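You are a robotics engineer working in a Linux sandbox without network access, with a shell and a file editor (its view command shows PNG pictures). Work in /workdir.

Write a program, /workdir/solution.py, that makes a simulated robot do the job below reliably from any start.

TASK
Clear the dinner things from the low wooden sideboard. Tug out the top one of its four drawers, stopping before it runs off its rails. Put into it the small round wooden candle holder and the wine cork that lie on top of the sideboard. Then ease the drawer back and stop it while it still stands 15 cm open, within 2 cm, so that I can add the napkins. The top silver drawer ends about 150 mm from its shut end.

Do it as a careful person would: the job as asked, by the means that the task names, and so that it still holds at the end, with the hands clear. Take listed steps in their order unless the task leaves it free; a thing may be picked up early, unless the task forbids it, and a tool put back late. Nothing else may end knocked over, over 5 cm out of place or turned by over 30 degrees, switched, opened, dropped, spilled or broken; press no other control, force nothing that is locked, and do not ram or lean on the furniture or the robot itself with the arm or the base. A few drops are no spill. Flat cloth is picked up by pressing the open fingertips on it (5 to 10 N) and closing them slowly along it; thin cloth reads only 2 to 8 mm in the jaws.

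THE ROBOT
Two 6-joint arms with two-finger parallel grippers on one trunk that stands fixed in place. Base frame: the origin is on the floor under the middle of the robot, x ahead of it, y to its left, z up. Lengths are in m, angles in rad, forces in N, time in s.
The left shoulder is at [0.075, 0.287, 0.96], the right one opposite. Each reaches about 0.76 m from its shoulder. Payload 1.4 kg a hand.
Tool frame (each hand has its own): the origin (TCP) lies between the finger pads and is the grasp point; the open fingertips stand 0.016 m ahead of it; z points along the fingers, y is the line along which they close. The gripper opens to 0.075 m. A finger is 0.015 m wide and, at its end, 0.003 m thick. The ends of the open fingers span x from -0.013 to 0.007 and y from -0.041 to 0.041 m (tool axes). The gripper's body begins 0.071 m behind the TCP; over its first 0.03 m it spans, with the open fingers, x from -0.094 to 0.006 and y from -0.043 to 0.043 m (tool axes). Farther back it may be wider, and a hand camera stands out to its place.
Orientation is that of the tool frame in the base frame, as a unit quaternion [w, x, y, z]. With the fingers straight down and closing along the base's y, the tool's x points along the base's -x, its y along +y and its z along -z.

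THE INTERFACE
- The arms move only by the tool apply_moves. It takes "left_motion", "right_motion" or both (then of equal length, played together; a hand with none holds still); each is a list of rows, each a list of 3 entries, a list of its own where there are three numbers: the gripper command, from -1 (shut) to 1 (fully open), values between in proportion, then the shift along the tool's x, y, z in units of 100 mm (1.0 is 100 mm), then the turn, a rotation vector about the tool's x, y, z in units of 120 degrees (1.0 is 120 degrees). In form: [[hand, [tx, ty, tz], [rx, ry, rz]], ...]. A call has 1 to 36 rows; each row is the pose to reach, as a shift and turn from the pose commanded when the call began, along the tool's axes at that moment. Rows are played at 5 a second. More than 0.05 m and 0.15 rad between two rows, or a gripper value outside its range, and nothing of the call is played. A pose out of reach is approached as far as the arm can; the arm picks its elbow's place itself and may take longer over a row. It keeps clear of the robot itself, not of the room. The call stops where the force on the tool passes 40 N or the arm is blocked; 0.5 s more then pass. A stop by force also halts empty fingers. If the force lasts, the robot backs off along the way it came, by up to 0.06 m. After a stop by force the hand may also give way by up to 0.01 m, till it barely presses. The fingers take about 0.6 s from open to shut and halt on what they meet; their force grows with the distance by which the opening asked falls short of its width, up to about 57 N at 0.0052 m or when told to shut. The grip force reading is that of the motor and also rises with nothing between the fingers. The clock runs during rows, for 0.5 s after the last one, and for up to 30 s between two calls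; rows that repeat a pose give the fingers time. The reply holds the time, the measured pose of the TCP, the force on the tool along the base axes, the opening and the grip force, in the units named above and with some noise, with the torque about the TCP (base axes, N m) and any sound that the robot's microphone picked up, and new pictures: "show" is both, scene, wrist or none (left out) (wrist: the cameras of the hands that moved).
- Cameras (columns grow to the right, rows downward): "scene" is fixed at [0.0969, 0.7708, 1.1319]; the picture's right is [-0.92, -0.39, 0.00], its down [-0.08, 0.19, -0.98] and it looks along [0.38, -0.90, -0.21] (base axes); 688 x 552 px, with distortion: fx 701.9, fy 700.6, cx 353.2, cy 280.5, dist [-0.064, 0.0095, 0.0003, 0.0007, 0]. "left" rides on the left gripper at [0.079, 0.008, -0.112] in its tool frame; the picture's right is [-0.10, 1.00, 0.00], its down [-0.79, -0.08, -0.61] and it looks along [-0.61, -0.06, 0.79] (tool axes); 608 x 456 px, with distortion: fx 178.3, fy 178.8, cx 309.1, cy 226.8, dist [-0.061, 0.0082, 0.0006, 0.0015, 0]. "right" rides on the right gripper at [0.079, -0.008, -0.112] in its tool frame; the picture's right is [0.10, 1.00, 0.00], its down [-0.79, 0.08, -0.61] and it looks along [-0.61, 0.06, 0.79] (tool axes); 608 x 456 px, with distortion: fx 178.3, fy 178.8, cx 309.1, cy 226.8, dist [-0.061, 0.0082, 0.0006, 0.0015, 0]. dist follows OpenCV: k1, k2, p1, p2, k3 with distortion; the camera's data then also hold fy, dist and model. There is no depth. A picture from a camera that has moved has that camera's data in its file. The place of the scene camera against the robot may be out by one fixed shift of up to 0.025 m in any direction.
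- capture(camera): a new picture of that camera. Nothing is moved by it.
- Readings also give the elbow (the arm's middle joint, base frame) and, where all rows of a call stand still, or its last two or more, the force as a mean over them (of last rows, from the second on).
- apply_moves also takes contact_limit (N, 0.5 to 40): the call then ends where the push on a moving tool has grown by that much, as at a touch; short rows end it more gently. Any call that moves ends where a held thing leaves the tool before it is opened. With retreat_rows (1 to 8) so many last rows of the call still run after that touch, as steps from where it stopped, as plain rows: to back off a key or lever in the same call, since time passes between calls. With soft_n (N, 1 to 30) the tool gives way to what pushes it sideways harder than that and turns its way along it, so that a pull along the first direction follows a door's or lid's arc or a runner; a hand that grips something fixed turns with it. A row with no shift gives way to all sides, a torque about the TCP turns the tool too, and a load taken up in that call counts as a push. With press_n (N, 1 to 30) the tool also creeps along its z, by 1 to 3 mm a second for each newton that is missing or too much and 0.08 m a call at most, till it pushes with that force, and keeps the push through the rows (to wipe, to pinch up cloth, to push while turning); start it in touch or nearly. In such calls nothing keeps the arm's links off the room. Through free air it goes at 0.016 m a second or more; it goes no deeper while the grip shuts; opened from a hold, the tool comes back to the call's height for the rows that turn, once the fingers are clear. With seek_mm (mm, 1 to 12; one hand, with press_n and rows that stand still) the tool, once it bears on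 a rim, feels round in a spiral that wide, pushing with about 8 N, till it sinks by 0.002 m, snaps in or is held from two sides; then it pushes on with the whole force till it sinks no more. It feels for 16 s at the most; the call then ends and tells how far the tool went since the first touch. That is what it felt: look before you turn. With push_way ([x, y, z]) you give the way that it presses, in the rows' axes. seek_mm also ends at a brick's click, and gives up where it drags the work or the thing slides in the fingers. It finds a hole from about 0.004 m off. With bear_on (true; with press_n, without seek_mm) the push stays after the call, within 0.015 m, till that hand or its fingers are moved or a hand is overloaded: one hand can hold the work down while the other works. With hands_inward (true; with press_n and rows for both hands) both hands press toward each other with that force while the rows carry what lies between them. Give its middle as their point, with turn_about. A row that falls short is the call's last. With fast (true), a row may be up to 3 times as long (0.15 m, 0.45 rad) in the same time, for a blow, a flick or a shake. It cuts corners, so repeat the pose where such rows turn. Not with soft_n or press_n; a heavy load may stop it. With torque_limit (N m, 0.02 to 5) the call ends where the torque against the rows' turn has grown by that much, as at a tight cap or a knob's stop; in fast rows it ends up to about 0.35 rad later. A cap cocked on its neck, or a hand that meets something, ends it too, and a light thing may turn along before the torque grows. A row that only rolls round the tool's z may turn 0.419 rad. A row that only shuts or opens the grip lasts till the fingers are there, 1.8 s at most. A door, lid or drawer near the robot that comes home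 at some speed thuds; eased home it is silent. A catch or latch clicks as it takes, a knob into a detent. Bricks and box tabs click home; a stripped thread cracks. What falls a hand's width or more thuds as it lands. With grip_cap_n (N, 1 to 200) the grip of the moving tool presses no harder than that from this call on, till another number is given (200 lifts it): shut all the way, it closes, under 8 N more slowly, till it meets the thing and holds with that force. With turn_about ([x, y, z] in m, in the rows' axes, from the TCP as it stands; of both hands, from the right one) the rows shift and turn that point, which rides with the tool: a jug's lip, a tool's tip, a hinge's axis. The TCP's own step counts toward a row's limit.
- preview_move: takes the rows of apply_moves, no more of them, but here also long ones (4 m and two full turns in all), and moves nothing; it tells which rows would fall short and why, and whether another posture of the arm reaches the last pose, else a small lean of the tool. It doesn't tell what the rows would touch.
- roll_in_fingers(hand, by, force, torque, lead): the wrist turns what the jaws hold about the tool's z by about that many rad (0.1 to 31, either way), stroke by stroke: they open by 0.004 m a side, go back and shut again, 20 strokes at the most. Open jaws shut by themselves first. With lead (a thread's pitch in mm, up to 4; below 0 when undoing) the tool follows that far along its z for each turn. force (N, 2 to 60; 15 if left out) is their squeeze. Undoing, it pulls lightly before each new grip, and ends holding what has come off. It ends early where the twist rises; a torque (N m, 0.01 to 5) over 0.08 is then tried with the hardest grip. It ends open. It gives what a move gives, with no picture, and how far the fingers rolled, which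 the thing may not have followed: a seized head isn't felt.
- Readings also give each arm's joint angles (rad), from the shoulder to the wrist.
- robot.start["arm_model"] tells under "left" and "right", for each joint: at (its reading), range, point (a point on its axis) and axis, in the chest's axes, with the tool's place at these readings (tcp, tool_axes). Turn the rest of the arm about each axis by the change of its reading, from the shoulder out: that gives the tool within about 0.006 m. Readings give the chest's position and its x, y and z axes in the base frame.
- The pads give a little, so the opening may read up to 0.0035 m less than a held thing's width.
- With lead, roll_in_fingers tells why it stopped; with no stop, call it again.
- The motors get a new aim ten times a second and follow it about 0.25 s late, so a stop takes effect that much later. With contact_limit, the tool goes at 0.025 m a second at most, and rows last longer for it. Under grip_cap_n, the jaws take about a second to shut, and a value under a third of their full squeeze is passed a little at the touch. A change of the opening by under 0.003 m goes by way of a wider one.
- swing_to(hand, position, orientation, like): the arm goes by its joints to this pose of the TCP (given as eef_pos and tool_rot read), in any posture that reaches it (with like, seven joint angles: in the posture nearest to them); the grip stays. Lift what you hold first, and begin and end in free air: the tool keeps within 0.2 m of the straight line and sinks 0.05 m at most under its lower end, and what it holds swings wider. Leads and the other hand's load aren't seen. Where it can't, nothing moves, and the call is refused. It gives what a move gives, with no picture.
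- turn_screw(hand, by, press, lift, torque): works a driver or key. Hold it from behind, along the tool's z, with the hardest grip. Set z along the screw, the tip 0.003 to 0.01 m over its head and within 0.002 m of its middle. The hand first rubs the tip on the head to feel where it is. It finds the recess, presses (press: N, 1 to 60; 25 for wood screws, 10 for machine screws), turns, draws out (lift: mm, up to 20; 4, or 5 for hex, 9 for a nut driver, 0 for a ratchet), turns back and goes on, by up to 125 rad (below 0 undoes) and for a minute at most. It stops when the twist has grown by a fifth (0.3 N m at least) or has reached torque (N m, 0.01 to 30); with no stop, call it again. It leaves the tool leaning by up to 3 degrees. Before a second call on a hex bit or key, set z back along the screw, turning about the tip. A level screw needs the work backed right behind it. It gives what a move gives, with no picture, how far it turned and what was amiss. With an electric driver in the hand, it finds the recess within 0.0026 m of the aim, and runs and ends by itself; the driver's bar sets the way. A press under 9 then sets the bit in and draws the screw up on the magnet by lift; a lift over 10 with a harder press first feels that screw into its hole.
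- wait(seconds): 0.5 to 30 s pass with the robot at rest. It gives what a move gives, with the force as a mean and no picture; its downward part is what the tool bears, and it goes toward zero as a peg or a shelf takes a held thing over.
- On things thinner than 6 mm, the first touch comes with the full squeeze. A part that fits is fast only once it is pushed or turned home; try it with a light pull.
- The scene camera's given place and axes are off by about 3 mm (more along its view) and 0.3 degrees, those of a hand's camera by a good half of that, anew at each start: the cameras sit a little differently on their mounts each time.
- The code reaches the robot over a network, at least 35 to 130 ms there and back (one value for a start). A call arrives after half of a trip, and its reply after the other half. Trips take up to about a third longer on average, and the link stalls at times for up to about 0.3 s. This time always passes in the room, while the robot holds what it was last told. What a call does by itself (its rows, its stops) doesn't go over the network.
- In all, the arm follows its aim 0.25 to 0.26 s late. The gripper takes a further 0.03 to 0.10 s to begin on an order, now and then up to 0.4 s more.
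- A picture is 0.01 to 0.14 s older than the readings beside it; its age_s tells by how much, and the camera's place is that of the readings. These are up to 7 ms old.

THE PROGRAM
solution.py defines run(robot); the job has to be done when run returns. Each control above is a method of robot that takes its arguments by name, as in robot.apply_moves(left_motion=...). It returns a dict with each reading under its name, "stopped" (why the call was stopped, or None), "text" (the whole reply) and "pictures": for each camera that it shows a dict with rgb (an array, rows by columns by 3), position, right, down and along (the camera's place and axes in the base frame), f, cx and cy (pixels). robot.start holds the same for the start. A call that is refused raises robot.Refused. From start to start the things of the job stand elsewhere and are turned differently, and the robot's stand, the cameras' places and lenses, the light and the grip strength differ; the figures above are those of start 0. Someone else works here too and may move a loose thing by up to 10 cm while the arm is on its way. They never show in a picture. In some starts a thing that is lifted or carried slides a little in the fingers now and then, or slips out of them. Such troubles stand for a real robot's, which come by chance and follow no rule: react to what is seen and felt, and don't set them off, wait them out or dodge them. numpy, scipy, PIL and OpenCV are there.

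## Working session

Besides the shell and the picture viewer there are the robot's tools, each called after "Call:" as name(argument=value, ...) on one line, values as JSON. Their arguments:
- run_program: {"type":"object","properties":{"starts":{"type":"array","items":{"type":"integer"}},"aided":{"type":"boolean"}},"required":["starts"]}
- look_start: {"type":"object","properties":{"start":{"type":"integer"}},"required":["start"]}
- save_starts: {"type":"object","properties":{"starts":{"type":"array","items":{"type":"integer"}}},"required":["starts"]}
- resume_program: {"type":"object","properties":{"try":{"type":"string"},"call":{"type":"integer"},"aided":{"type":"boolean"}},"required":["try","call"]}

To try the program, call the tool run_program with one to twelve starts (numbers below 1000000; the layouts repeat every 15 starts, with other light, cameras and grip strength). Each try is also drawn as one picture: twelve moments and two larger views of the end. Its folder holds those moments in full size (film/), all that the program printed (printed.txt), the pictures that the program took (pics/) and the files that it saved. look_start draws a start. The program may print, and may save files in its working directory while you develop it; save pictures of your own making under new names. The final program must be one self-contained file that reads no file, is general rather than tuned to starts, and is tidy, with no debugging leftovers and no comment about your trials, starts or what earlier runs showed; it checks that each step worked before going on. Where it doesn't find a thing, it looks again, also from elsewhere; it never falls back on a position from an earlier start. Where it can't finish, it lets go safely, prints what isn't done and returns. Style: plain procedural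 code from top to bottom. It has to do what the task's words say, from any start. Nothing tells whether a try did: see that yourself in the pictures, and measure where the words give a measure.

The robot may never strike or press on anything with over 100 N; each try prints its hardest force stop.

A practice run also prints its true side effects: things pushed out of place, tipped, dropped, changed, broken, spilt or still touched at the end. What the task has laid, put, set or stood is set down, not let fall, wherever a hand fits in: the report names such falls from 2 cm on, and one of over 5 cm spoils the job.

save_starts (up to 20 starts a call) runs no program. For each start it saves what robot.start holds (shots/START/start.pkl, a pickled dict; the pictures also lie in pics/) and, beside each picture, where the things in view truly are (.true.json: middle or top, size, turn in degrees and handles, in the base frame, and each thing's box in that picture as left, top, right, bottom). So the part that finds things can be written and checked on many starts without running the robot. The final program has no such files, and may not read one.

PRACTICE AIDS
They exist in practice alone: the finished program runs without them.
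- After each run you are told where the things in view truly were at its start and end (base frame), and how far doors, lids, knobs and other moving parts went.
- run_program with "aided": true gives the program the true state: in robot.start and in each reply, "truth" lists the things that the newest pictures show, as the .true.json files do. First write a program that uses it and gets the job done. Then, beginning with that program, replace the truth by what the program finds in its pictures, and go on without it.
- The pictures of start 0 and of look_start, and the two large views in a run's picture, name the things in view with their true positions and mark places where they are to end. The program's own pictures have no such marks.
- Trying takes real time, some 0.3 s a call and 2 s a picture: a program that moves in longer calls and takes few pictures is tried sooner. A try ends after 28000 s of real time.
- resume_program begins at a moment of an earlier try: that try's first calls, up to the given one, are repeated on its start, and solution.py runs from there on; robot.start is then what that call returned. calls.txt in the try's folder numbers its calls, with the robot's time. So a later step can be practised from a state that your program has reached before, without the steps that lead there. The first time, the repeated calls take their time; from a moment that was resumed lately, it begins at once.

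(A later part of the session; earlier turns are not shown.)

```bash
cd /workdir && ls && cat mk.sh && wc -l main.py dbg.py && cat main.py
```

```text
a1.py
a2.py
a3.py
a4.py
a5.py
a6.py
a7.py
a8.py
base.py
dbg.py
dev.py
kin.py
lib.py
main.py
man.py
mk.sh
mont.py
ov.py
pics
runs
see.py
shots
solution.py
start0
t1.py
t2.py
t3.py
t4.py
t5.py
cat main.py dbg.py > solution.py; cp solution.py dev.py
  759 main.py
   27 dbg.py
  786 total
"""Open the sideboard's top drawer, put the candle holder and the cork in, leave it 15 cm open.

All places are in the room frame: the base frame turned square to the sideboard, x into its front.
The arms' readings are off by some degrees, so each hand picture is first squared to the room's
straight edges, and each hand measures with its own camera what it is about to touch.
"""
import cv2
import numpy as np
from scipy.optimize import least_squares
from scipy.spatial.transform import Rotation

X, Y, Z = np.eye(3)
SIDE = {"left": 1, "right": -1}

# The robot.
FULL_OPENING = 0.075
FINGERTIP = 0.016            # ahead of the TCP
ARM_LENGTH = 0.5155          # from shoulder to wrist, stretched
NEAREST_BAR_X = 0.225        # a hand on the bar still clears the robot's bench here

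# The sideboard, measured from the middle of the top drawer's bar.
BAR_HEIGHT = 0.75            # over the floor
BAR_HALF = 0.11
BAR_RADIUS = 0.006
NEXT_BAR = -0.15 * Z
TOP_Z, TOP_EDGE_X = 0.075, 0.025
DRAWER_FLOOR_Z, DRAWER_FRONT_X, DRAWER_HALF = -0.058, 0.07, 0.255

# The job. The rails end at 0.31 m.
WIDE_OPEN = 0.26
FINAL_OPEN = 0.15

# Each thing is a cylinder; its tone is brightness, redness and colour strength (see tones_of).
THINGS = {
    "candle holder": {"radius": 0.0205, "height": 0.0235, "glossy": True, "may_lie": False,
                      "tone": (0.41, 0.115, 0.54), "spread": (0.14, 0.033, 0.15)},
    "wine cork": {"radius": 0.0118, "height": 0.0385, "glossy": False, "may_lie": True,
                  "tone": (0.65, 0.022, 0.555), "spread": (0.25, 0.022, 0.06)},
}
SEEN = 0.25                  # the least score of a thing that counts as seen
BAR_SEEN = 0.3


class GiveUp(Exception):
    """A step that the rest depends on could not be done."""


# ---------------------------------------------------------------- geometry

def unit(vectors):
    return vectors / (np.linalg.norm(vectors, axis=-1, keepdims=True) + 1e-12)


def span(half, step):
    count = round(half / step)
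    return np.arange(-count, count + 1) * step


def grid(*axes):
    return np.stack(np.meshgrid(*axes, indexing="ij"), -1).reshape(-1, len(axes))


def attitude(heading, tilt, roll=0.0):
    """Tool axes for fingers leaning by tilt from straight down toward the heading (degrees)."""
    angles = np.stack(np.broadcast_arrays(heading, 180 - tilt, roll), -1)
    return Rotation.from_euler("ZYZ", angles, degrees=True).as_matrix()


def climb(score, start, steps):
    """Pattern search for the best score near start; each row of steps is one way to move."""
    moves = grid(*[[-1, -0.5, 0, 0.5, 1]] * len(steps)) @ steps
    for scale in (1, 1, 0.5, 0.2):
        tries = start + scale * moves
        values = score(tries)
        start = tries[np.argmax(values)]
    return start, float(values.max())


# ---------------------------------------------------------------- pictures

def straight_edges(picture, on_hand):
    """For each straight edge: the normal of its plane of sight (base axes), length and doubt."""
    height, width = picture["rgb"].shape[:2]
    f, cx, cy = picture["f"], picture["cx"], picture["cy"]
    lens = np.array([[f, 0, cx], [0, picture["fy"], cy], [0, 0, 1]])
    ideal = np.array([[f, 0, cx + 50], [0, f, cy + 50], [0, 0, 1]])
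    us, vs = cv2.initUndistortRectifyMap(lens, np.array(picture["dist"], float), None, ideal,
                                         (width + 100, height + 100), cv2.CV_32FC1)
    green = cv2.remap(np.ascontiguousarray(picture["rgb"][..., 1]), us, vs, cv2.INTER_LINEAR)
    found = cv2.createLineSegmentDetector(cv2.LSD_REFINE_STD, 0.8, 0.6, 1.0).detect(green)[0]
    if found is None:
        raise GiveUp("a camera shows nothing")
    ends = found.reshape(-1, 2, 2)
    length = np.linalg.norm(ends[:, 0] - ends[:, 1], axis=1)
    column, row = np.clip(ends.mean(1), 0, [width + 99, height + 99]).astype(int).T
    u, v = us[row, column], vs[row, column]
    keep = (length > 14) & (u > 4) & (u < width - 5) & (v > 4) & (v < height - 5)
    if on_hand:
        down_the_gripper = (v - cy) / f + 0.18
        gripper_half = np.minimum(0.8, 0.35 + 1.1 * down_the_gripper)
        keep &= (down_the_gripper < 0) | (np.abs(u - cx) / f > gripper_half)
    rays = unit(np.concatenate([ends[keep] - ideal[:2, 2], np.full((keep.sum(), 2, 1), f)], 2))
    normals = np.cross(rays[:, 0], rays[:, 1])
    doubt = 0.003 + 0.35 / np.sqrt(length[keep] * np.linalg.norm(normals, axis=1) * f)
    axes = np.array([picture["right"], picture["down"], picture["along"]])
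    return unit(normals) @ axes, length[keep], doubt


def best_turn(turns, edges, slack):
    """Of these rotation vectors, the one that lays the most edges along x, y or z."""
    normals, length, doubt = edges
    misfit = np.abs(Rotation.from_rotvec(turns).as_matrix() @ normals.T).min(1)
    return turns[np.argmax(np.exp(-0.5 * misfit ** 2 / (doubt ** 2 + slack ** 2)) @ length)]


def room_axes(pictures):
    """The turn from the base frame to the room frame."""
    edges = {name: straight_edges(picture, name in SIDE) for name, picture in pictures.items()}
    pooled = [np.concatenate(part) for part in zip(*edges.values())]
    turn = best_turn(np.radians(span(40, 1))[:, None] * Z, pooled, 0.04)
    turn = best_turn(turn + np.radians(span(5, 0.1))[:, None] * Z, edges["scene"], 0)
    return Rotation.from_rotvec(turn).as_matrix()


def tones_of(picture):
    """Brightness, redness and colour strength, with the grey gripper as the white balance."""
    rgb = cv2.GaussianBlur(picture["rgb"].astype(np.float32), (0, 0), 0.6) + 8
    column, row, size = int(picture["cx"]), int(picture["cy"]), int(picture["f"] / 5)
    grey = rgb[row + 3 * size:row + 6 * size, column - size:column + size].mean((0, 1))
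    red, green, blue = np.log(rgb / grey).transpose(2, 0, 1)
    bright = rgb[..., 1] / np.percentile(rgb[::4, ::4, 1], 92)
    redness = (red - green) - 0.5 * (green - blue) + 0.19 * (bright - 0.6)
    strength = (red - blue) + 0.43 * (bright - 0.6)
    return np.dstack([bright, redness, strength]).astype(np.float32)


def squared_view(picture, room, tcp):
    """A hand picture with its camera turned about the TCP till the room's edges run true."""
    normals, length, doubt = straight_edges(picture, True)
    normals = normals @ room.T
    turn = best_turn(np.radians(grid(*[span(9, 1.5)] * 3)), (normals, length, doubt), 0.015)
    for scale in (2, 1):
        turn = least_squares(lambda w: np.abs(Rotation.from_rotvec(w).apply(normals)).min(1) / doubt,
                             turn, loss="arctan", f_scale=scale).x
    skew = Rotation.from_rotvec(turn).as_matrix()
    axes = np.array([picture["right"], picture["down"], picture["along"]]) @ room.T @ skew.T
    eye = tcp + skew @ (room @ picture["position"] - tcp)
    return dict(picture, axes=axes, eye=eye, skew=skew, tones=tones_of(picture))


def project(view, points):
    local = (points - view["eye"]) @ view["axes"].T
    x, y = np.moveaxis(np.clip(local[..., :2] / np.maximum(local[..., 2:], 1e-4), -3, 3), -1, 0)
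    k1, k2, p1, p2, k3 = view["dist"]
    rr = x * x + y * y
    gain = 1 + rr * (k1 + rr * (k2 + rr * k3))
    u = view["f"] * (x * gain + 2 * p1 * x * y + p2 * (rr + 2 * x * x)) + view["cx"]
    v = view["fy"] * (y * gain + p1 * (rr + 2 * y * y) + 2 * p2 * x * y) + view["cy"]
    return np.where(rr < 6, u, -1).astype(np.float32), v.astype(np.float32)


def sample(view, points):
    """The tones at an (n, k, 3) array of points, and which of them lie in the picture."""
    u, v = project(view, points)
    height, width = view["tones"].shape[:2]
    inside = (u > 1) & (u < width - 2) & (v > 1) & (v < height - 2)
    parts = [cv2.remap(view["tones"], u[i:i + 30000], v[i:i + 30000], cv2.INTER_LINEAR)
             for i in range(0, len(u), 30000)]
    return np.concatenate(parts), inside


# ---------------------------------------------------------------- finding things

def bar_score(view, middles):
    """How well a colourless bar with bent ends stands out from the wood at each of these places."""
    bend = 0.014
    angle = np.radians(np.r_[-80, -60, -40, np.zeros(14), 40, 60, 80])[:, None]
    straight = np.r_[-1, -1, -1, np.linspace(-1, 1, 14), 1, 1, 1][:, None] * (BAR_HALF - bend)
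    line = middles[:, None] + (straight + bend * np.sin(angle)) * Y + bend * (1 - np.cos(angle)) * X
    sight = line - view["eye"]
    across = unit(np.cross(sight, np.cos(angle) * Y + np.sin(angle) * X))
    blur = 1.2 * np.linalg.norm(sight, axis=2, keepdims=True) / view["f"]
    edges = []
    for way in (across, -across):
        inner, _ = sample(view, line + way * np.maximum(0.7 * BAR_RADIUS - blur, 0))
        outer, inside = sample(view, line + way * (BAR_RADIUS + blur))
        edges.append(np.maximum(outer[..., 2] - inner[..., 2], 0) * inside)
    return np.tanh(np.sqrt(edges[0] * edges[1]) / 0.6).mean(1)


def find_bar(view, guess, slack, shut):
    """The middle of the top bar within slack (x, y, z) of the guess, or None.

    While the drawer is shut, the bar under it is fitted along with it, which fixes the distance.
    """
    def score(middles):
        value = bar_score(view, middles)
        if shut:
            value = 0.6 * value + 0.4 * bar_score(view, middles + NEXT_BAR)
        return value

    tries = guess + grid(span(slack[0], 0.004), span(slack[1], 0.01), span(slack[2], 0.004))
    start = tries[np.argmax(score(tries))]
    along = unit((start - view["eye"]) * (X + Z))
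    steps = [0.008 * along, 0.003 * np.cross(along, Y)] if slack[2] else [0.004 * X]
    middle, value = climb(score, start, np.array(steps + [0.006 * Y]))
    trace("bar", middle, "guess", guess, round(value, 2))
    return middle if value > BAR_SEEN else None


def likeness(tones, thing):
    return np.exp(-0.5 * (((tones - thing["tone"]) / thing["spread"]) ** 2).sum(-1))


def thing_score(view, thing, middles, axes, slack=0.0):
    """How well the thing's outline and tone fit the picture at each of these middles and axes."""
    bevel = 0.002
    radius, half = thing["radius"] - bevel, thing["height"] / 2 - bevel
    sight, axis = (middles - view["eye"])[:, None], axes[:, None]
    side = unit(np.cross(axis, sight))
    lengthwise = np.linspace(-0.9, 0.9, 6)[:, None] * half * axis
    angle = np.radians(np.linspace(35, 145, 6))[:, None]
    points, normals = [], []
    for sign in (-1, 1):
        points.append(sign * radius * side + lengthwise)
        normals.append(np.broadcast_to(sign * side, lengthwise.shape))
        # A glossy end face blends in with the sideboard: its near rim is the edge that shows.
        end_shows = (-sign * (sight * axis).sum(2, keepdims=True) > half) & (not thing["glossy"])
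        out = np.cross(side, axis) * np.where(end_shows, 1, -1)
        rim = sign * half * axis + radius * (np.cos(angle) * side + np.sin(angle) * out)
        normal = unit(np.cross(np.cos(angle) * out - np.sin(angle) * side, sight + rim))
        points.append(rim)
        normals.append(normal * np.sign((normal * rim).sum(2, keepdims=True)))
    points, normals = np.concatenate(points, 1), np.concatenate(normals, 1)
    outline = middles[:, None] + points + bevel * normals
    blur = np.maximum(1.3 * np.linalg.norm(sight, axis=2, keepdims=True) / view["f"], slack)
    inner, _ = sample(view, outline - blur * normals)
    outer, inside = sample(view, outline + blur * normals)
    body, _ = sample(view, middles[:, None] + 0.6 * points[:, ::2])
    around, _ = sample(view, outline[:, ::2] + (blur + 0.003) * normals[:, ::2])
    step = np.linalg.norm((inner - outer).reshape(-1, 8, 3, 3).mean(2) * [1.6, 4, 1.2], axis=2)
    edge = np.exp(np.log(step / (step + 0.2) + 0.05).mean(1))
    tone = likeness(body, thing).mean(1) * (1 - 0.7 * likeness(around, thing).mean(1))
    return edge * np.sqrt(tone) * inside.all(1)


def find_thing(view, thing, spots, ground):
    """The best sighting of the thing near these (x, y) spots on a surface at about this height."""
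    best = {"score": 0.0}
    for lying in ([False, True] if thing["may_lie"] else [False]):
        rise = thing["radius"] if lying else thing["height"] / 2

        def axes_of(tries):
            turn = tries[:, 3:]
            return np.cos(turn) * X + np.sin(turn) * Y if lying else np.ones_like(turn) * Z

        def score(tries, slack=0.0):
            odds = (0.85 if lying else 1) / (1 + 0.03 * ((tries[:, 2] - rise - ground) / 0.006) ** 2)
            return odds * thing_score(view, thing, tries[:, :3], axes_of(tries), slack)

        middles = np.concatenate([np.c_[spots, np.full(len(spots), ground + rise + off)]
                                  for off in span(0.012, 0.004)])
        tones, inside = sample(view, middles[:, None] + 0.006 * np.array([Y, -Y, Z, -Z]))
        likely = middles[np.argsort(-(likeness(tones, thing) * inside).mean(1))[:1500 if lying else 6000]]
        turns = np.radians(np.arange(0, 180, 20)) if lying else [0]
        tries = np.concatenate([np.c_[likely, np.full(len(likely), turn)] for turn in turns])
        values = score(tries, 0.003)
        rays = unit(tries[:, :3] - view["eye"])
        for _ in range(3):
            index = np.argmax(values)
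            along = rays[index]
            side = unit(np.cross(Z, along))
            steps = np.zeros((4, 4))
            steps[:3, :3] = 0.012 * along, 0.0025 * side, 0.0025 * np.cross(along, side)
            steps[3, 3] = 0.2
            fit, value = climb(score, tries[index], steps if lying else steps[:3])
            if value > best["score"]:
                best = {"score": value, "foot": fit[:3] - rise * Z, "lying": lying,
                        "axis": axes_of(fit[None])[0]}
            values[np.linalg.norm(np.cross(tries[:, :3] - view["eye"], along), axis=1) < 0.012] = 0
    return best


def clutter_at(view, spots, radius):
    """How much of a disc at each spot on the drawer's pale floor is covered by something."""
    disc = grid(span(1.2, 0.15), span(1.2, 0.1), [0])
    weight = np.maximum(1.25 - np.linalg.norm(disc, axis=1), 0)
    tones, inside = sample(view, spots[:, None] + radius * disc)
    mark = tones[..., 2] - tones[..., 0]
    bare = np.percentile(mark[inside], 40) if inside.any() else 0
    return np.where(inside, np.clip((mark - bare) / 0.2, 0, 1), 0.5) @ weight / weight.sum()


# ---------------------------------------------------------------- moving

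def pose(job, hand):
    reply = job["reply"]
    w, x, y, z = reply[hand + "_tool_rot"]
    return job["room"] @ reply[hand + "_eef_pos"], job["room"] @ Rotation.from_quat([x, y, z, w]).as_matrix()


def opening(job, hand):
    return job["reply"][hand + "_gripper_width"]


def shoulder(job, hand):
    """Where the arm's upright first axis meets the height of its shoulder."""
< truncated lines 342-488 >
...]) * Z - 0.05 * axes[0, 2] * X
        if not move(job, {hand: [(above, axes), (before - 0.03 * axes[:, 2], axes), (before, axes)]}):
            continue
        shut = job["open"] < 0.01
        bar = find_bar(look(job, hand), bar, (0.036, 0.03, 0.028 if shut else 0), shut)
        if bar is None:
            continue
        if nudge(job, hand, bar - 0.025 * axes[:, 2], axes) and nudge(job, hand, bar, axes, 0.008):
            set_jaws(job, hand, 0)
            if holds_bar(job, hand):
                return
        let_go_of_bar(job, hand)
    raise GiveUp("the top drawer's handle could not be gripped")


def slide_drawer(job, goal):
    """Grip the bar, slide the drawer till it stands this far open, and let go."""
    hand = "left" if (job["room"].T @ sum(job["bar"].values()))[1] > -0.04 else "right"
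    for _ in range(3):
        grip_bar(job, hand)
        if job["open"] < 0.01:
            job["shut_x"] = pose(job, hand)[0][0]
        start, start_open = pose(job, hand)[0], job["open"]
        end = start + (start_open - goal) * X
        places = np.linspace(start, end, 5)[1:]
        free = move(job, {hand: [(place, bar_attitude(job, hand, place)) for place in places]}, 0.011, rest=2)
        for _ in range(3):
            short = end[0] - pose(job, hand)[0][0]
            if free and holds_bar(job, hand) and 0.003 < abs(short) < 0.03:
                free = shift(job, hand, short * X, 0.004, rest=2)
        held = holds_bar(job, hand)
        job["open"] = start_open + start[0] - pose(job, hand)[0][0]
        trace("open by reading", job["open"], held)
        let_go_of_bar(job, hand)
        if not held:
            measure_drawer(job)
        if abs(job["open"] - goal) < 0.02:
            return
    raise GiveUp("the drawer does not slide to %.0f mm" % (1000 * goal))


def measure_drawer(job):
    """See how far the drawer stands open, from where the shut bar was first seen."""
    go_to_rest(job, *SIDE)
    job["jaws"] = {hand: 0.004 for hand in SIDE}
    for tilt in (22, 8):
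        move(job, {hand: [rest_pose(job, hand, tilt=tilt)] for hand in SIDE}, rest=3)
        found = []
        for hand, shut_bar in job["bar_from_rest"].items():
            bar = find_bar(look(job, hand), shut_bar - 0.15 * X, (0.17, 0.02, 0), False)
            if bar is not None:
                found.append(shut_bar[0] - bar[0])
        trace("open by sight", found)
        if found and np.ptp(found) < 0.03:
            job["open"] = max(float(np.mean(found)), 0)
            return
    raise GiveUp("the drawer's handle is no longer to be seen")


def open_drawer(job):
    ahead = (job["room"].T @ job["bar"]["left"])[0]
    slide_drawer(job, min(WIDE_OPEN, ahead - NEAREST_BAR_X))


def ease_drawer_back(job):
    for _ in range(3):
        slide_drawer(job, FINAL_OPEN)
        measure_drawer(job)
        if abs(job["open"] - FINAL_OPEN) < 0.011:
            return
    raise GiveUp("the drawer stands %.0f mm open" % (1000 * job["open"]))


# ---------------------------------------------------------------- picking up

def survey_pose(job, hand, forward=0.0, heading=-10):
    bar = job["bar"][hand]
    place = np.array([bar[0] - 0.01 + forward, bar[1] / 2 + 0.15 * SIDE[hand], BAR_HEIGHT + TOP_Z + 0.125])
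    return place, attitude(heading * SIDE[hand], 42)


def survey(job, names):
    """Look over the top with both hands and note where these things stand, from the shut bar."""
    spots = grid(np.arange(TOP_EDGE_X, 0.42, 0.005), np.arange(-0.32, 0.45, 0.005))
    for name in names:
        job["on_top"].pop(name, None)
    for forward, heading in ((0, -10), (0.06, 10), (-0.05, -25)):
        job["jaws"] = {hand: 0.004 for hand in SIDE}
        move(job, {hand: [survey_pose(job, hand, forward, heading)] for hand in SIDE})
        for hand, bar in job["bar"].items():
            view = look(job, hand)
            for name in names:
                seen = find_thing(view, THINGS[name], bar[:2] + spots, bar[2] + TOP_Z)
                trace_seen(job, "survey " + hand, name, seen)
                if seen["score"] > job["on_top"].get(name, {"score": SEEN})["score"]:
                    job["on_top"][name] = dict(seen, foot=seen["foot"] - bar)
        if all(name in job["on_top"] for name in names):
            return


def plan_grasp(job, hand, name, seen, near=None):
    """The cheapest grasp that the arm reaches with the fingers and the hand camera clear.

    Far things take a flat hand, whose camera then hangs low: over the top or before its edge.
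    """
    thing, foot, side = THINGS[name], seen["foot"], SIDE[hand]
    outward = foot - shoulder(job, hand)
    top = 2 * thing["radius"] if seen["lying"] else thing["height"]
    tip_heights = [0.008] if seen["lying"] else np.arange(0.009, top - 0.008, 0.004)
    swing, tilt, roll, tip_height, past = grid(
        span(50 if seen["lying"] else 25, 5), np.arange(36, 82, 2), span(20 if top > 0.03 else 5, 5),
        tip_heights, [0.008, 0.011, 0.014]).T
    heading = np.degrees(np.arctan2(outward[1], outward[0])) + swing
    axes = attitude(heading, tilt, roll)
    forward = unit(axes[:, :, 2] * (X + Y))
    tcp = foot + past[:, None] * forward + tip_height[:, None] * Z - FINGERTIP * axes[:, :, 2]

    corners = grid([-1, 0, 1], [-1, 1], [-1, 0, 1]) @ [[0.79, 0, 0.61], Y, [-0.61, 0, 0.79]]
    camera = tcp[:, None] + ([0.086, 0.009 * side, -0.122] + 0.011 * corners) @ axes.transpose(0, 2, 1)
    camera_room = np.maximum(job["bar"][hand][0] + TOP_EDGE_X - camera[..., 0], camera[..., 2] - foot[2]).min(1)
    finger_room = tip_height - 0.006 * np.abs(axes[:, 2, 0]) - 0.04 * np.abs(axes[:, 2, 1])
    spare = ARM_LENGTH - stretch(job, hand, tcp, axes)

    def lack(value, enough, least):
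        return 10 * (np.maximum(enough - value, 0) / (enough - least)) ** 2 + 100 * (value < least)

    cost = (((tilt - 44) / 15) ** 2 + (swing / 20) ** 2 + (roll / 10) ** 2 + ((tip_height - 0.011) / 0.012) ** 2
            + lack(past, 0.014, 0.005) + lack(camera_room, 0.018, 0.003) + lack(finger_room, 0.003, 0.001)
            + lack(spare, 0.008, -0.004) + 100 * (spare < 0))
    width = np.full(len(cost), 2 * thing["radius"])
    if seen["lying"]:
        askew = np.degrees(np.arccos(np.abs(forward @ seen["axis"])))
        cost += (np.minimum(askew, 1.5 * (90 - askew)) / 8) ** 2
        width[askew > 54] = thing["height"]
    for other_name, neighbour in job["on_top"].items():
        if other_name != name:
            offset = job["bar"][hand] + neighbour["foot"] - foot
            along, across = forward @ offset, np.abs(np.cross(forward, offset)[:, 2])
            from_fingers = np.hypot(np.maximum(np.abs(along + 0.015) - 0.03, 0), np.maximum(across - 0.045, 0))
            from_lane = np.hypot(np.maximum(along, 0), np.maximum(across - 0.025, 0))
            cost += lack(np.minimum(from_fingers, from_lane) - THINGS[other_name]["radius"], 0.015, -0.002)
    if near is not None:
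        cost += ((axes - near) ** 2).sum((1, 2)) / 0.02
    best = np.argmin(cost)
    trace("plan", hand, name, "cost %.1f swing %d tilt %d roll %d tip %.3f past %.3f cam %.3f spare %.3f" % tuple(a[best] for a in (cost, swing, tilt, roll, tip_height, past, camera_room, spare)))
    return {"cost": cost[best], "hand": hand, "name": name, "tcp": tcp[best], "axes": axes[best],
            "forward": forward[best], "foot": foot, "tilt": tilt[best], "width": width[best]}


def choose_grasp(job, name):
    seen = job["on_top"][name]
    plans = [plan_grasp(job, hand, name, dict(seen, foot=bar + seen["foot"])) for hand, bar in job["bar"].items()]
    return min(plans, key=lambda plan: plan["cost"])


def look_again(job, grasp):
    """Where the thing is now, as the reaching hand sees it; None if it has gone from its place."""
    hand, name = grasp["hand"], grasp["name"]
    spots = grasp["foot"][:2] + grid(span(0.13, 0.004), span(0.13, 0.004))
    seen = find_thing(look(job, hand), THINGS[name], spots, grasp["foot"][2])
    trace_seen(job, "close " + hand, name, seen)
    if seen["score"] < SEEN:
        del job["on_top"][name]
        return None
    fell_over = seen["lying"] != job["on_top"][name]["lying"]
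    job["on_top"][name] = dict(seen, foot=seen["foot"] - job["bar"][hand])
    return None if fell_over or np.linalg.norm(seen["foot"] - grasp["foot"]) > 0.028 else seen


def pick_up(job, grasp):
    """Close in on the thing look by look and grip it; the grasp as made, or None."""
    hand, name = grasp["hand"], grasp["name"]
    go_to_rest(job, other(hand))
    job["jaws"][hand] = FULL_OPENING
    way_in = [(grasp["tcp"] - back * grasp["forward"] + up * Z, grasp["axes"])
              for back, up in ((0.1, 0.1), (0.045, 0.035))]
    seen = move(job, {hand: way_in}, 0.03) and look_again(job, grasp)
    if seen:
        grasp = plan_grasp(job, hand, name, seen, grasp["axes"])
        almost = grasp["tcp"] - 0.012 * grasp["forward"] + 0.008 * Z
        seen = nudge(job, hand, almost, grasp["axes"]) and look_again(job, grasp)
    if seen:
        grasp = plan_grasp(job, hand, name, seen, grasp["axes"])
        for _ in range(3):
            off = grasp["tcp"] - pose(job, hand)[0]
            if np.linalg.norm(off) < 0.003 or not nudge(job, hand, grasp["tcp"], grasp["axes"], 0.008):
                break
        set_jaws(job, hand, 0)
        if abs(opening(job, hand) - grasp["width"]) < 0.007:
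            place, axes = pose(job, hand)
            return dict(grasp, tcp=place, axes=job["skew"][hand] @ axes)
        set_jaws(job, hand, FULL_OPENING)
    shift(job, hand, 0.1 * Z - 0.04 * grasp["forward"], 0.025)
    return None


# ---------------------------------------------------------------- putting in

def holds_thing(job, hand):
    return opening(job, hand) > 0.012


def spot_costs(job, hand, spots, forward):
    """A cost for each spot where the hand would crowd the drawer's wall or what was put in before."""
    spots = spots - job["bar"][hand]
    cost = 10.0 * (np.abs(spots[:, 1] - 0.16 * forward[1]) > DRAWER_HALF - 0.015)
    for foot in job["in_drawer"].values():
        offset = (foot - spots) * (X + Y)
        along = np.clip(offset @ forward, -0.16, 0)
        cost += 10 * np.maximum(1 - np.linalg.norm(offset - along[:, None] * forward, axis=1) / 0.055, 0)
    return cost


def lower_till_it_stands(job, hand, depth):
    """Go down in small steps till the hand no longer follows; False if nothing is met."""
    step, stalled = 0.005, 0
    for _ in range(int(depth / step)):
        before = pose(job, hand)[0][2]
        if not shift(job, hand, -step * Z, 0.003) or not holds_thing(job, hand):
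            return True
        stalled = stalled + 1 if before - pose(job, hand)[0][2] < 0.35 * step else 0
        if stalled == 2:
            shift(job, hand, 1.5 * step * Z, 0.004, rest=0)
            return True
    return False


def put_in(job, grasp):
    """Carry the gripped thing low over the top, down into the drawer, and set it on a bare spot."""
    hand, bar = grasp["hand"], job["bar"][grasp["hand"]]
    axes = attitude(-68 * SIDE[hand], float(np.clip(grasp["tilt"] - 12, min(grasp["tilt"], 44), 52)))
    forward = unit(axes[:, 2] * (X + Y))
    to_tcp = axes @ grasp["axes"].T @ (grasp["tcp"] - grasp["foot"])
    middle = bar + [(DRAWER_FRONT_X - job["open"] + TOP_EDGE_X) / 2, 0, DRAWER_FLOOR_Z]
    spots = middle + span(0.16, 0.005)[:, None] * Y
    wish = middle - 0.025 * SIDE[hand] * Y
    spot = spots[np.argmin(spot_costs(job, hand, spots, forward) + np.linalg.norm(spots - wish, axis=1))]

    lifted = grasp["tcp"] + 0.022 * Z - 0.008 * grasp["forward"]
    to_edge = max(lifted[0] - bar[0] - TOP_EDGE_X, 0) / max(grasp["forward"][0], 0.5)
    over = spot + to_tcp + (TOP_Z - DRAWER_FLOOR_Z) * Z
    way = [(lifted, grasp["axes"]), (lifted - to_edge * grasp["forward"] + 0.005 * Z, grasp["axes"]),
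           (over, axes), (spot + to_tcp + 0.04 * Z, axes)]
    if move(job, {hand: way}, 0.03) and holds_thing(job, hand):
        spots = spot + grid(span(0.008, 0.004), span(0.06, 0.002), [0])
        clutter = clutter_at(look(job, hand), spots, 0.022)
        spot = spots[np.argmin(clutter + spot_costs(job, hand, spots, forward) + np.linalg.norm(spots - spot, axis=1))]
        trace("spot", spot, "clutter", clutter.min(), clutter.max())
        if nudge(job, hand, spot + to_tcp + 0.025 * Z, axes) and nudge(job, hand, spot + to_tcp + 0.012 * Z, axes):
            if not lower_till_it_stands(job, hand, 0.06):
                raise GiveUp("the drawer's floor was not felt")
    place = pose(job, hand)[0]
    if holds_thing(job, hand):
        if place[2] - to_tcp[2] > middle[2] + 0.03:
            lower_till_it_stands(job, hand, 0.2)
        trace("release", place - to_tcp, "floor", middle[2])
        set_jaws(job, hand, opening(job, hand) + 0.018)
    shift(job, hand, 0.05 * Z, 0.015)


def find_in_drawer(job, hand, name):
    """Look for the thing on the drawer's floor and note where it lies."""
    bar = job["bar"][hand]
    spots = bar[:2] + grid(np.arange(DRAWER_FRONT_X - job["open"], 0.1, 0.004), span(DRAWER_HALF, 0.004))
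    seen = find_thing(look(job, hand), THINGS[name], spots, bar[2] + DRAWER_FLOOR_Z)
    trace_seen(job, "drawer " + hand, name, seen)
    if seen["score"] > 0.1:
        job["in_drawer"][name] = seen["foot"] - bar


def clear_the_top(job):
    for _ in range(10):
        left_over = [name for name in THINGS if name not in job["in_drawer"]]
        if any(name not in job["on_top"] for name in left_over):
            survey(job, left_over)
        grasps = [choose_grasp(job, name) for name in left_over if name in job["on_top"]]
        grasps = [grasp for grasp in grasps if grasp["cost"] < 100]
        if not grasps:
            return
        grasp = pick_up(job, grasps[0])
        if grasp:
            hand, name = grasp["hand"], grasp["name"]
            del job["on_top"][name]
            put_in(job, grasp)
            find_in_drawer(job, hand, name)
            shift(job, hand, max(BAR_HEIGHT + TOP_Z + 0.1 - pose(job, hand)[0][2], 0) * Z, 0.03)


# ---------------------------------------------------------------- the job

def run(robot):
    job = {"robot": robot, "reply": robot.start, "room": room_axes(robot.start["pictures"]),
           "skew": {hand: np.eye(3) for hand in SIDE}, "open": 0.0, "on_top": {}, "in_drawer": {}}
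    job["aim"] = {hand: pose(job, hand) for hand in SIDE}
    job["jaws"] = {hand: opening(job, hand) for hand in SIDE}
    try:
        find_sideboard(job)
        survey(job, list(THINGS))
        open_drawer(job)
        clear_the_top(job)
        ease_drawer_back(job)
        print("The top drawer stands %.0f mm open." % (1000 * job["open"]))
    except (GiveUp, robot.Refused) as trouble:
        print("Not done: the drawer is not left 150 mm open, because %s." % trouble)
    for name in THINGS:
        print(("The %s is in the drawer." if name in job["in_drawer"] else "Not done: the %s was not seen in the drawer.") % name)
```

```bash
cd /workdir && cat dbg.py && cat lib.py && cat mont.py && cat t5.py && cat t1.py && cat t3.py && ls runs runs/* | head -80
```

```text
import pickle, traceback
np.set_printoptions(precision=3, suppress=True, linewidth=200)
LINES, LOG = [], []
def trace(*a):
    LINES.append(" ".join(str(np.round(x, 3)) if isinstance(x, (float, np.ndarray, list)) else str(x) for x in a))
def trace_move(job, hand):
    r = job["reply"]
    extra = [l for l in r["text"].split("\n") if not l.startswith(("t:", "left_", "right_", "chest")) and "joints allow" not in l]
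    trace("  ", r["t"], hand[0], pose(job, hand)[0], "lag", ((pose(job, hand)[0] - job["aim"][hand][0]) * 1000).round().astype(int), "F", r[hand + "_contact_force"], "w", r[hand + "_gripper_width"], r["stopped"] or "", *extra)
def trace_look(job, hand, view):
    tag = traceback.extract_stack()[-3].name
    r = job["reply"]
    LOG.append(dict(tag=tag, hand=hand, reply={k: v for k, v in r.items()}, room=job["room"], bar=dict(job.get("bar", {})), open=job["open"]))
    trace("look", len(LOG) - 1, tag, hand, Rotation.from_matrix(view["skew"]).as_rotvec(degrees=True).round(1))
def trace_seen(job, tag, name, seen):
    T = [t for t in job["reply"].get("truth", []) if t["name"] == name]
    trace("seen", tag, name, seen["score"], seen.get("foot"), "lying %s" % seen["axis"] if seen.get("lying") else "", *(("true", T[0]["centre"], T[0].get("tilt")) if T else ()))
_run = run
def run(robot):
    LINES.clear(); LOG.clear()
    try:
        _run(robot)
    finally:
        open("log.txt", "w").write("\n".join(LINES) + "\n")
        pickle.dump(LOG, open("log.pkl", "wb"))
import pickle,json,numpy as np,cv2
from PIL import Image,ImageDraw
from scipy.spatial.transform import Rotation as Rot
from scipy.optimize import least_squares
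def load(s):
    d=pickle.load(open(f'shots/{s}/start.pkl','rb'));T={};B={}
    for c in ['scene','left','right']:
        for t in json.load(open(f'shots/{s}/pics/000_{c}.true.json'))['things']:
            B[c,t['name']]=t.get('box');T[t['name']]=t
    return d,T,B
def project(p,P):
    P=np.asarray(P,float)
    c=(P-p['position'])@np.array([p['right'],p['down'],p['along']]).T
    x=c[...,0]/c[...,2];y=c[...,1]/c[...,2];k1,k2,p1,p2,k3=p['dist'];r=x*x+y*y
    g=1+k1*r+k2*r*r+k3*r**3
    return np.stack([p['f']*(x*g+2*p1*x*y+p2*(r+2*x*x))+p['cx'],p['fy']*(y*g+p1*(r+2*y*y)+2*p2*x*y)+p['cy']],-1)
def ray(p,uv):
    K=np.array([[p['f'],0,p['cx']],[0,p['fy'],p['cy']],[0,0,1]])
    n=cv2.undistortPointsIter(np.array(uv,float).reshape(-1,1,2),K,np.array(p['dist']),None,None,(3,50,1e-6))[:,0]
    v=np.c_[n,np.ones(len(n))]@np.array([p['right'],p['down'],p['along']])
    return v/np.linalg.norm(v,axis=1)[:,None]
def cyl(c,r,h):
    a=np.linspace(0,2*np.pi,24)
    return np.array([[c[0]+r*np.cos(t),c[1]+r*np.sin(t),c[2]+z] for t in a for z in(-h/2,h/2)])
def fixscene(d,T,B):
    p=dict(d['pictures']['scene']);p0=p['position'].copy()
    def res(x):
        p['position']=p0+x;o=list(x*60)
        for n in ['wine cork','candle holder']:
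            b=B['scene',n];o+=list(np.array([b[0]+b[2],b[1]+b[3]])/2-project(p,T[n]['centre']))
        return o
    x=least_squares(res,np.zeros(3)).x;p['position']=p0+x
    return p
def loadpic(f):
    p=json.load(open(f[:-4]+'.json'))
    for k in ['position','right','down','along','dist']:p[k]=np.array(p[k],float)
    p['rgb']=np.array(Image.open(f).convert('RGB'));return p
import sys
from PIL import Image,ImageDraw
def mont(fs,out,cols=3,scale=1.,crop=None):
    ims=[Image.open(f).convert('RGB') if isinstance(f,str) else f for f in fs]
    if crop: ims=[i.crop(crop) for i in ims]
    w=int(min(i.width for i in ims)*scale);h=int(min(i.height for i in ims)*scale)
    W=Image.new('RGB',(w*cols,h*((len(ims)-1)//cols+1)))
    for k,(i,f) in enumerate(zip(ims,fs)):
        i=i.resize((w,h),Image.BICUBIC)
        if isinstance(f,str):ImageDraw.Draw(i).text((3,3),f[-34:],fill='yellow')
        W.paste(i,(w*(k%cols),h*(k//cols)))
    W.save(out)
if __name__=='__main__': mont(sys.argv[3:],'pics/a.png',int(sys.argv[1]),float(sys.argv[2]))
from dev import *
import dev,glob,time
from t1 import views
R={}
for d,tag,h,r,T in views():
    if tag=='start':
        if h=='left':print(d,'yaw',Rotation.from_matrix(room_axes(r['pictures'])).as_rotvec(degrees=True)[2].round(1),end=' ')
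        continue
    if tag!='park' and r[h+'_eef_pos'][0]<.4:continue
    v=squared_view(r['pictures'][h],np.eye(3),np.array(r[h+'_eef_pos']));H=np.array(T['top silver drawer']['handles'][0])
    if tag in('park','survey','handle'):
        t=time.time();b=find_bar(v,np.array([.58,0,.75]),(.26,.35,0),True) if tag=='park' else find_bar(v,H,(.04,.03,.036),True)
        R.setdefault(tag+' bar',[]).append(np.r_[(b-H)*1000,float(LINES[-1].split()[-1]),time.time()-t])
        if tag=='survey':R['b'+h]=b
    if tag in('park','handle'):continue
    b=R['b'+h]
    for n,th in THINGS.items():
        if tag!='survey' and n not in tag:continue
        c=np.array(T[n]['centre'])
        sp=b[:2]+grid(np.arange(TOP_EDGE_X, 0.42, 0.005), np.arange(-0.32, 0.45, 0.005)) if tag=='survey' else c[:2]+grid(span(.13,.004),span(.13,.004))
        t=time.time();s=find_thing(v,th,sp,b[2]+TOP_Z);t=time.time()-t
        P=np.c_[sp,np.full(len(sp),s['foot'][2])]-v['eye'];ry=unit((s['foot']-v['eye'])*[1,1,0])
        f=find_thing(v,th,sp[np.abs(np.cross(P,ry)[:,2])>.035],b[2]+TOP_Z)
        R.setdefault(tag[:4]+n,[]).append(np.r_[(s['foot']-b+H-[c[0],c[1],.825])*1000,s['score'],f['score'],s['lying'],t])
print()
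np.set_printoptions(precision=2)
for k,x in R.items():
    if k[0]!='b':x=np.array(x);print(k,'\n  mean',x.mean(0),'std',x.std(0)[:3],'\n  min',x.min(0),'max',x.max(0))
from see import *
import pickle,glob,time
np.set_printoptions(precision=2,suppress=True,linewidth=200)
def views(pat='runs/004_*'):
    for d in sorted(glob.glob(pat)):
        for tag,r in pickle.load(open(d+'/log.pkl','rb')):
            T={t['name']:t for t in r['truth']}
            for h in ['left','right']:
                if h in r['pictures']: yield d[9:],tag,h,r,T
if __name__=='__main__':
  for d,tag,h,r,T in views():
    if tag not in('park','handle','survey'):continue
    v=level(r['pictures'][h],np.array(r[h+'_eef_pos']));H=np.array(T['top silver drawer']['handles'][0])
    t=time.time()
    G=grid(np.arange(.3,.85,.005),span(.35,.008),[.75]) if tag=='park' else H+grid(span(.03,.003),span(.03,.01),span(.03,.003))
    sc=bar_score(v,G);b=G[np.argmax(sc)];far=np.abs(G[:,0]-b[0])>.04
    al=unit((b-v['eye'])*[1,0,1])
    c,val=climb(lambda c:bar_score(v,c),b,np.array([al*.01,Y*.006,np.cross(al,Y)*.003]))
    print(d,tag,h[0],(b-H)*1000,((c-H)*1000).round(),round(val,2),sc[far].max().round(2) if far.any() else '',end=' | ' if h=='left' and tag!='handle' else '\n')
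from t1 import *
from mont import mont
from PIL import Image
def edge(v,th,c,coarse=False):
    st,body,seen,_=thing_features(v,th,c,Z,coarse)
    e=np.linalg.norm(st*[1.6,4,1.2],axis=2);e=e/(e+.2)
    return np.exp(np.log(e+.05).mean(1))*seen
def crop(v,c,th,axis=Z,n=200):
    A=view_axes(v,c);P=c+grid(np.linspace(.035,-.035,n),np.linspace(.035,-.035,n)).reshape(n,n,2)@A[[2,1]]
    u,w=project(v,P);g=cv2.remap(v['rgb'],u,w,cv2.INTER_CUBIC)
    e1=unit(np.cross(axis,A[0]));e2=np.cross(axis,e1)
    for t in np.linspace(0,6.28,25):
        for z in(-.5,.5):
            q=A@(c+th['radius']*(np.cos(t)*e1+np.sin(t)*e2)+z*th['height']*axis-v['eye']);q=q/q[0]*np.linalg.norm(c-v['eye'])
            cv2.circle(g,(int(n/2-q[1]/.07*n),int(n/2-q[2]/.07*n)),1,(0,0,255),-1)
    return Image.fromarray(g)
THINGS['candle holder'].update(radius=.0205,height=.0235);THINGS['wine cork'].update(radius=.0117,height=.0385)
if __name__=='__main__':
  ims=[];D={};Rg={}
  for d,tag,h,r,T in views():
    if tag in('start','park','handle') or r[h+'_eef_pos'][0]<.4:continue
    v=level(r['pictures'][h],np.array(r[h+'_eef_pos']));H=np.array(T['top silver drawer']['handles'][0])
    W,ok=sample(v,(H+grid(np.arange(.04,.15,.01),span(.25,.01),[.075]))[:,None])
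    for n,th in THINGS.items():
        if tag!='survey' and n not in tag:continue
        c0=np.array(T[n]['centre']);A=view_axes(v,c0)
        G=c0+grid(span(.016,.008),span(.024,.002),span(.03,.002))@A
        sc=edge(v,th,G,True);c,val=climb(lambda c:edge(v,th,c),G[np.argmax(sc)],A*[[.012],[.003],[.003]])
        st,body,_,_=thing_features(v,th,c[None],Z)
        Rg.setdefault((n,tag[:3]),[]).append((c-c0)@A[0]*1000)
        if 'near' in tag and len(ims)<24:ims.append(crop(v,c,th))
        D.setdefault(n,[]).append(body[0].mean(0));D.setdefault(n+' px',[]).extend(body[0])
        D.setdefault('wood',[]).extend(W[ok][::20])
  for k,x in Rg.items():print(k,np.mean(x).round(1),np.std(x).round(1),np.round(x))
  np.set_printoptions(precision=3)
  for k,x in sorted(D.items()):
    x=np.array(x);sl=np.polyfit(x[:,0],x[:,1:],1);print(k,x.mean(0),x.std(0),sl[0],(x[:,1:]-x[:,:1]*sl[0]).std(0))
  mont(ims,'pics/a.png',8)
runs:
002_start1
002_start12
003_start1
004_start0
004_start1
004_start11
004_start12
004_start13
004_start14
004_start2
004_start3
004_start4
004_start6
004_start7
004_start8

runs/002_start1:
calls.txt
film
film.png
pics
printed.txt
solution.py

runs/002_start12:
calls.txt
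film
film.png
pics
printed.txt
solution.py

runs/003_start1:
calls.txt
film
film.png
pics
printed.txt
solution.py

runs/004_start0:
calls.txt
film
film.png
log.pkl
log.txt
pics
printed.txt
solution.py

runs/004_start1:
calls.txt
film
film.png
log.pkl
log.txt
pics
printed.txt
solution.py

runs/004_start11:
calls.txt
film
film.png
log.pkl
log.txt
pics
printed.txt
solution.py

runs/004_start12:
calls.txt
film
film.png
log.pkl
log.txt
pics
printed.txt
solution.py
```

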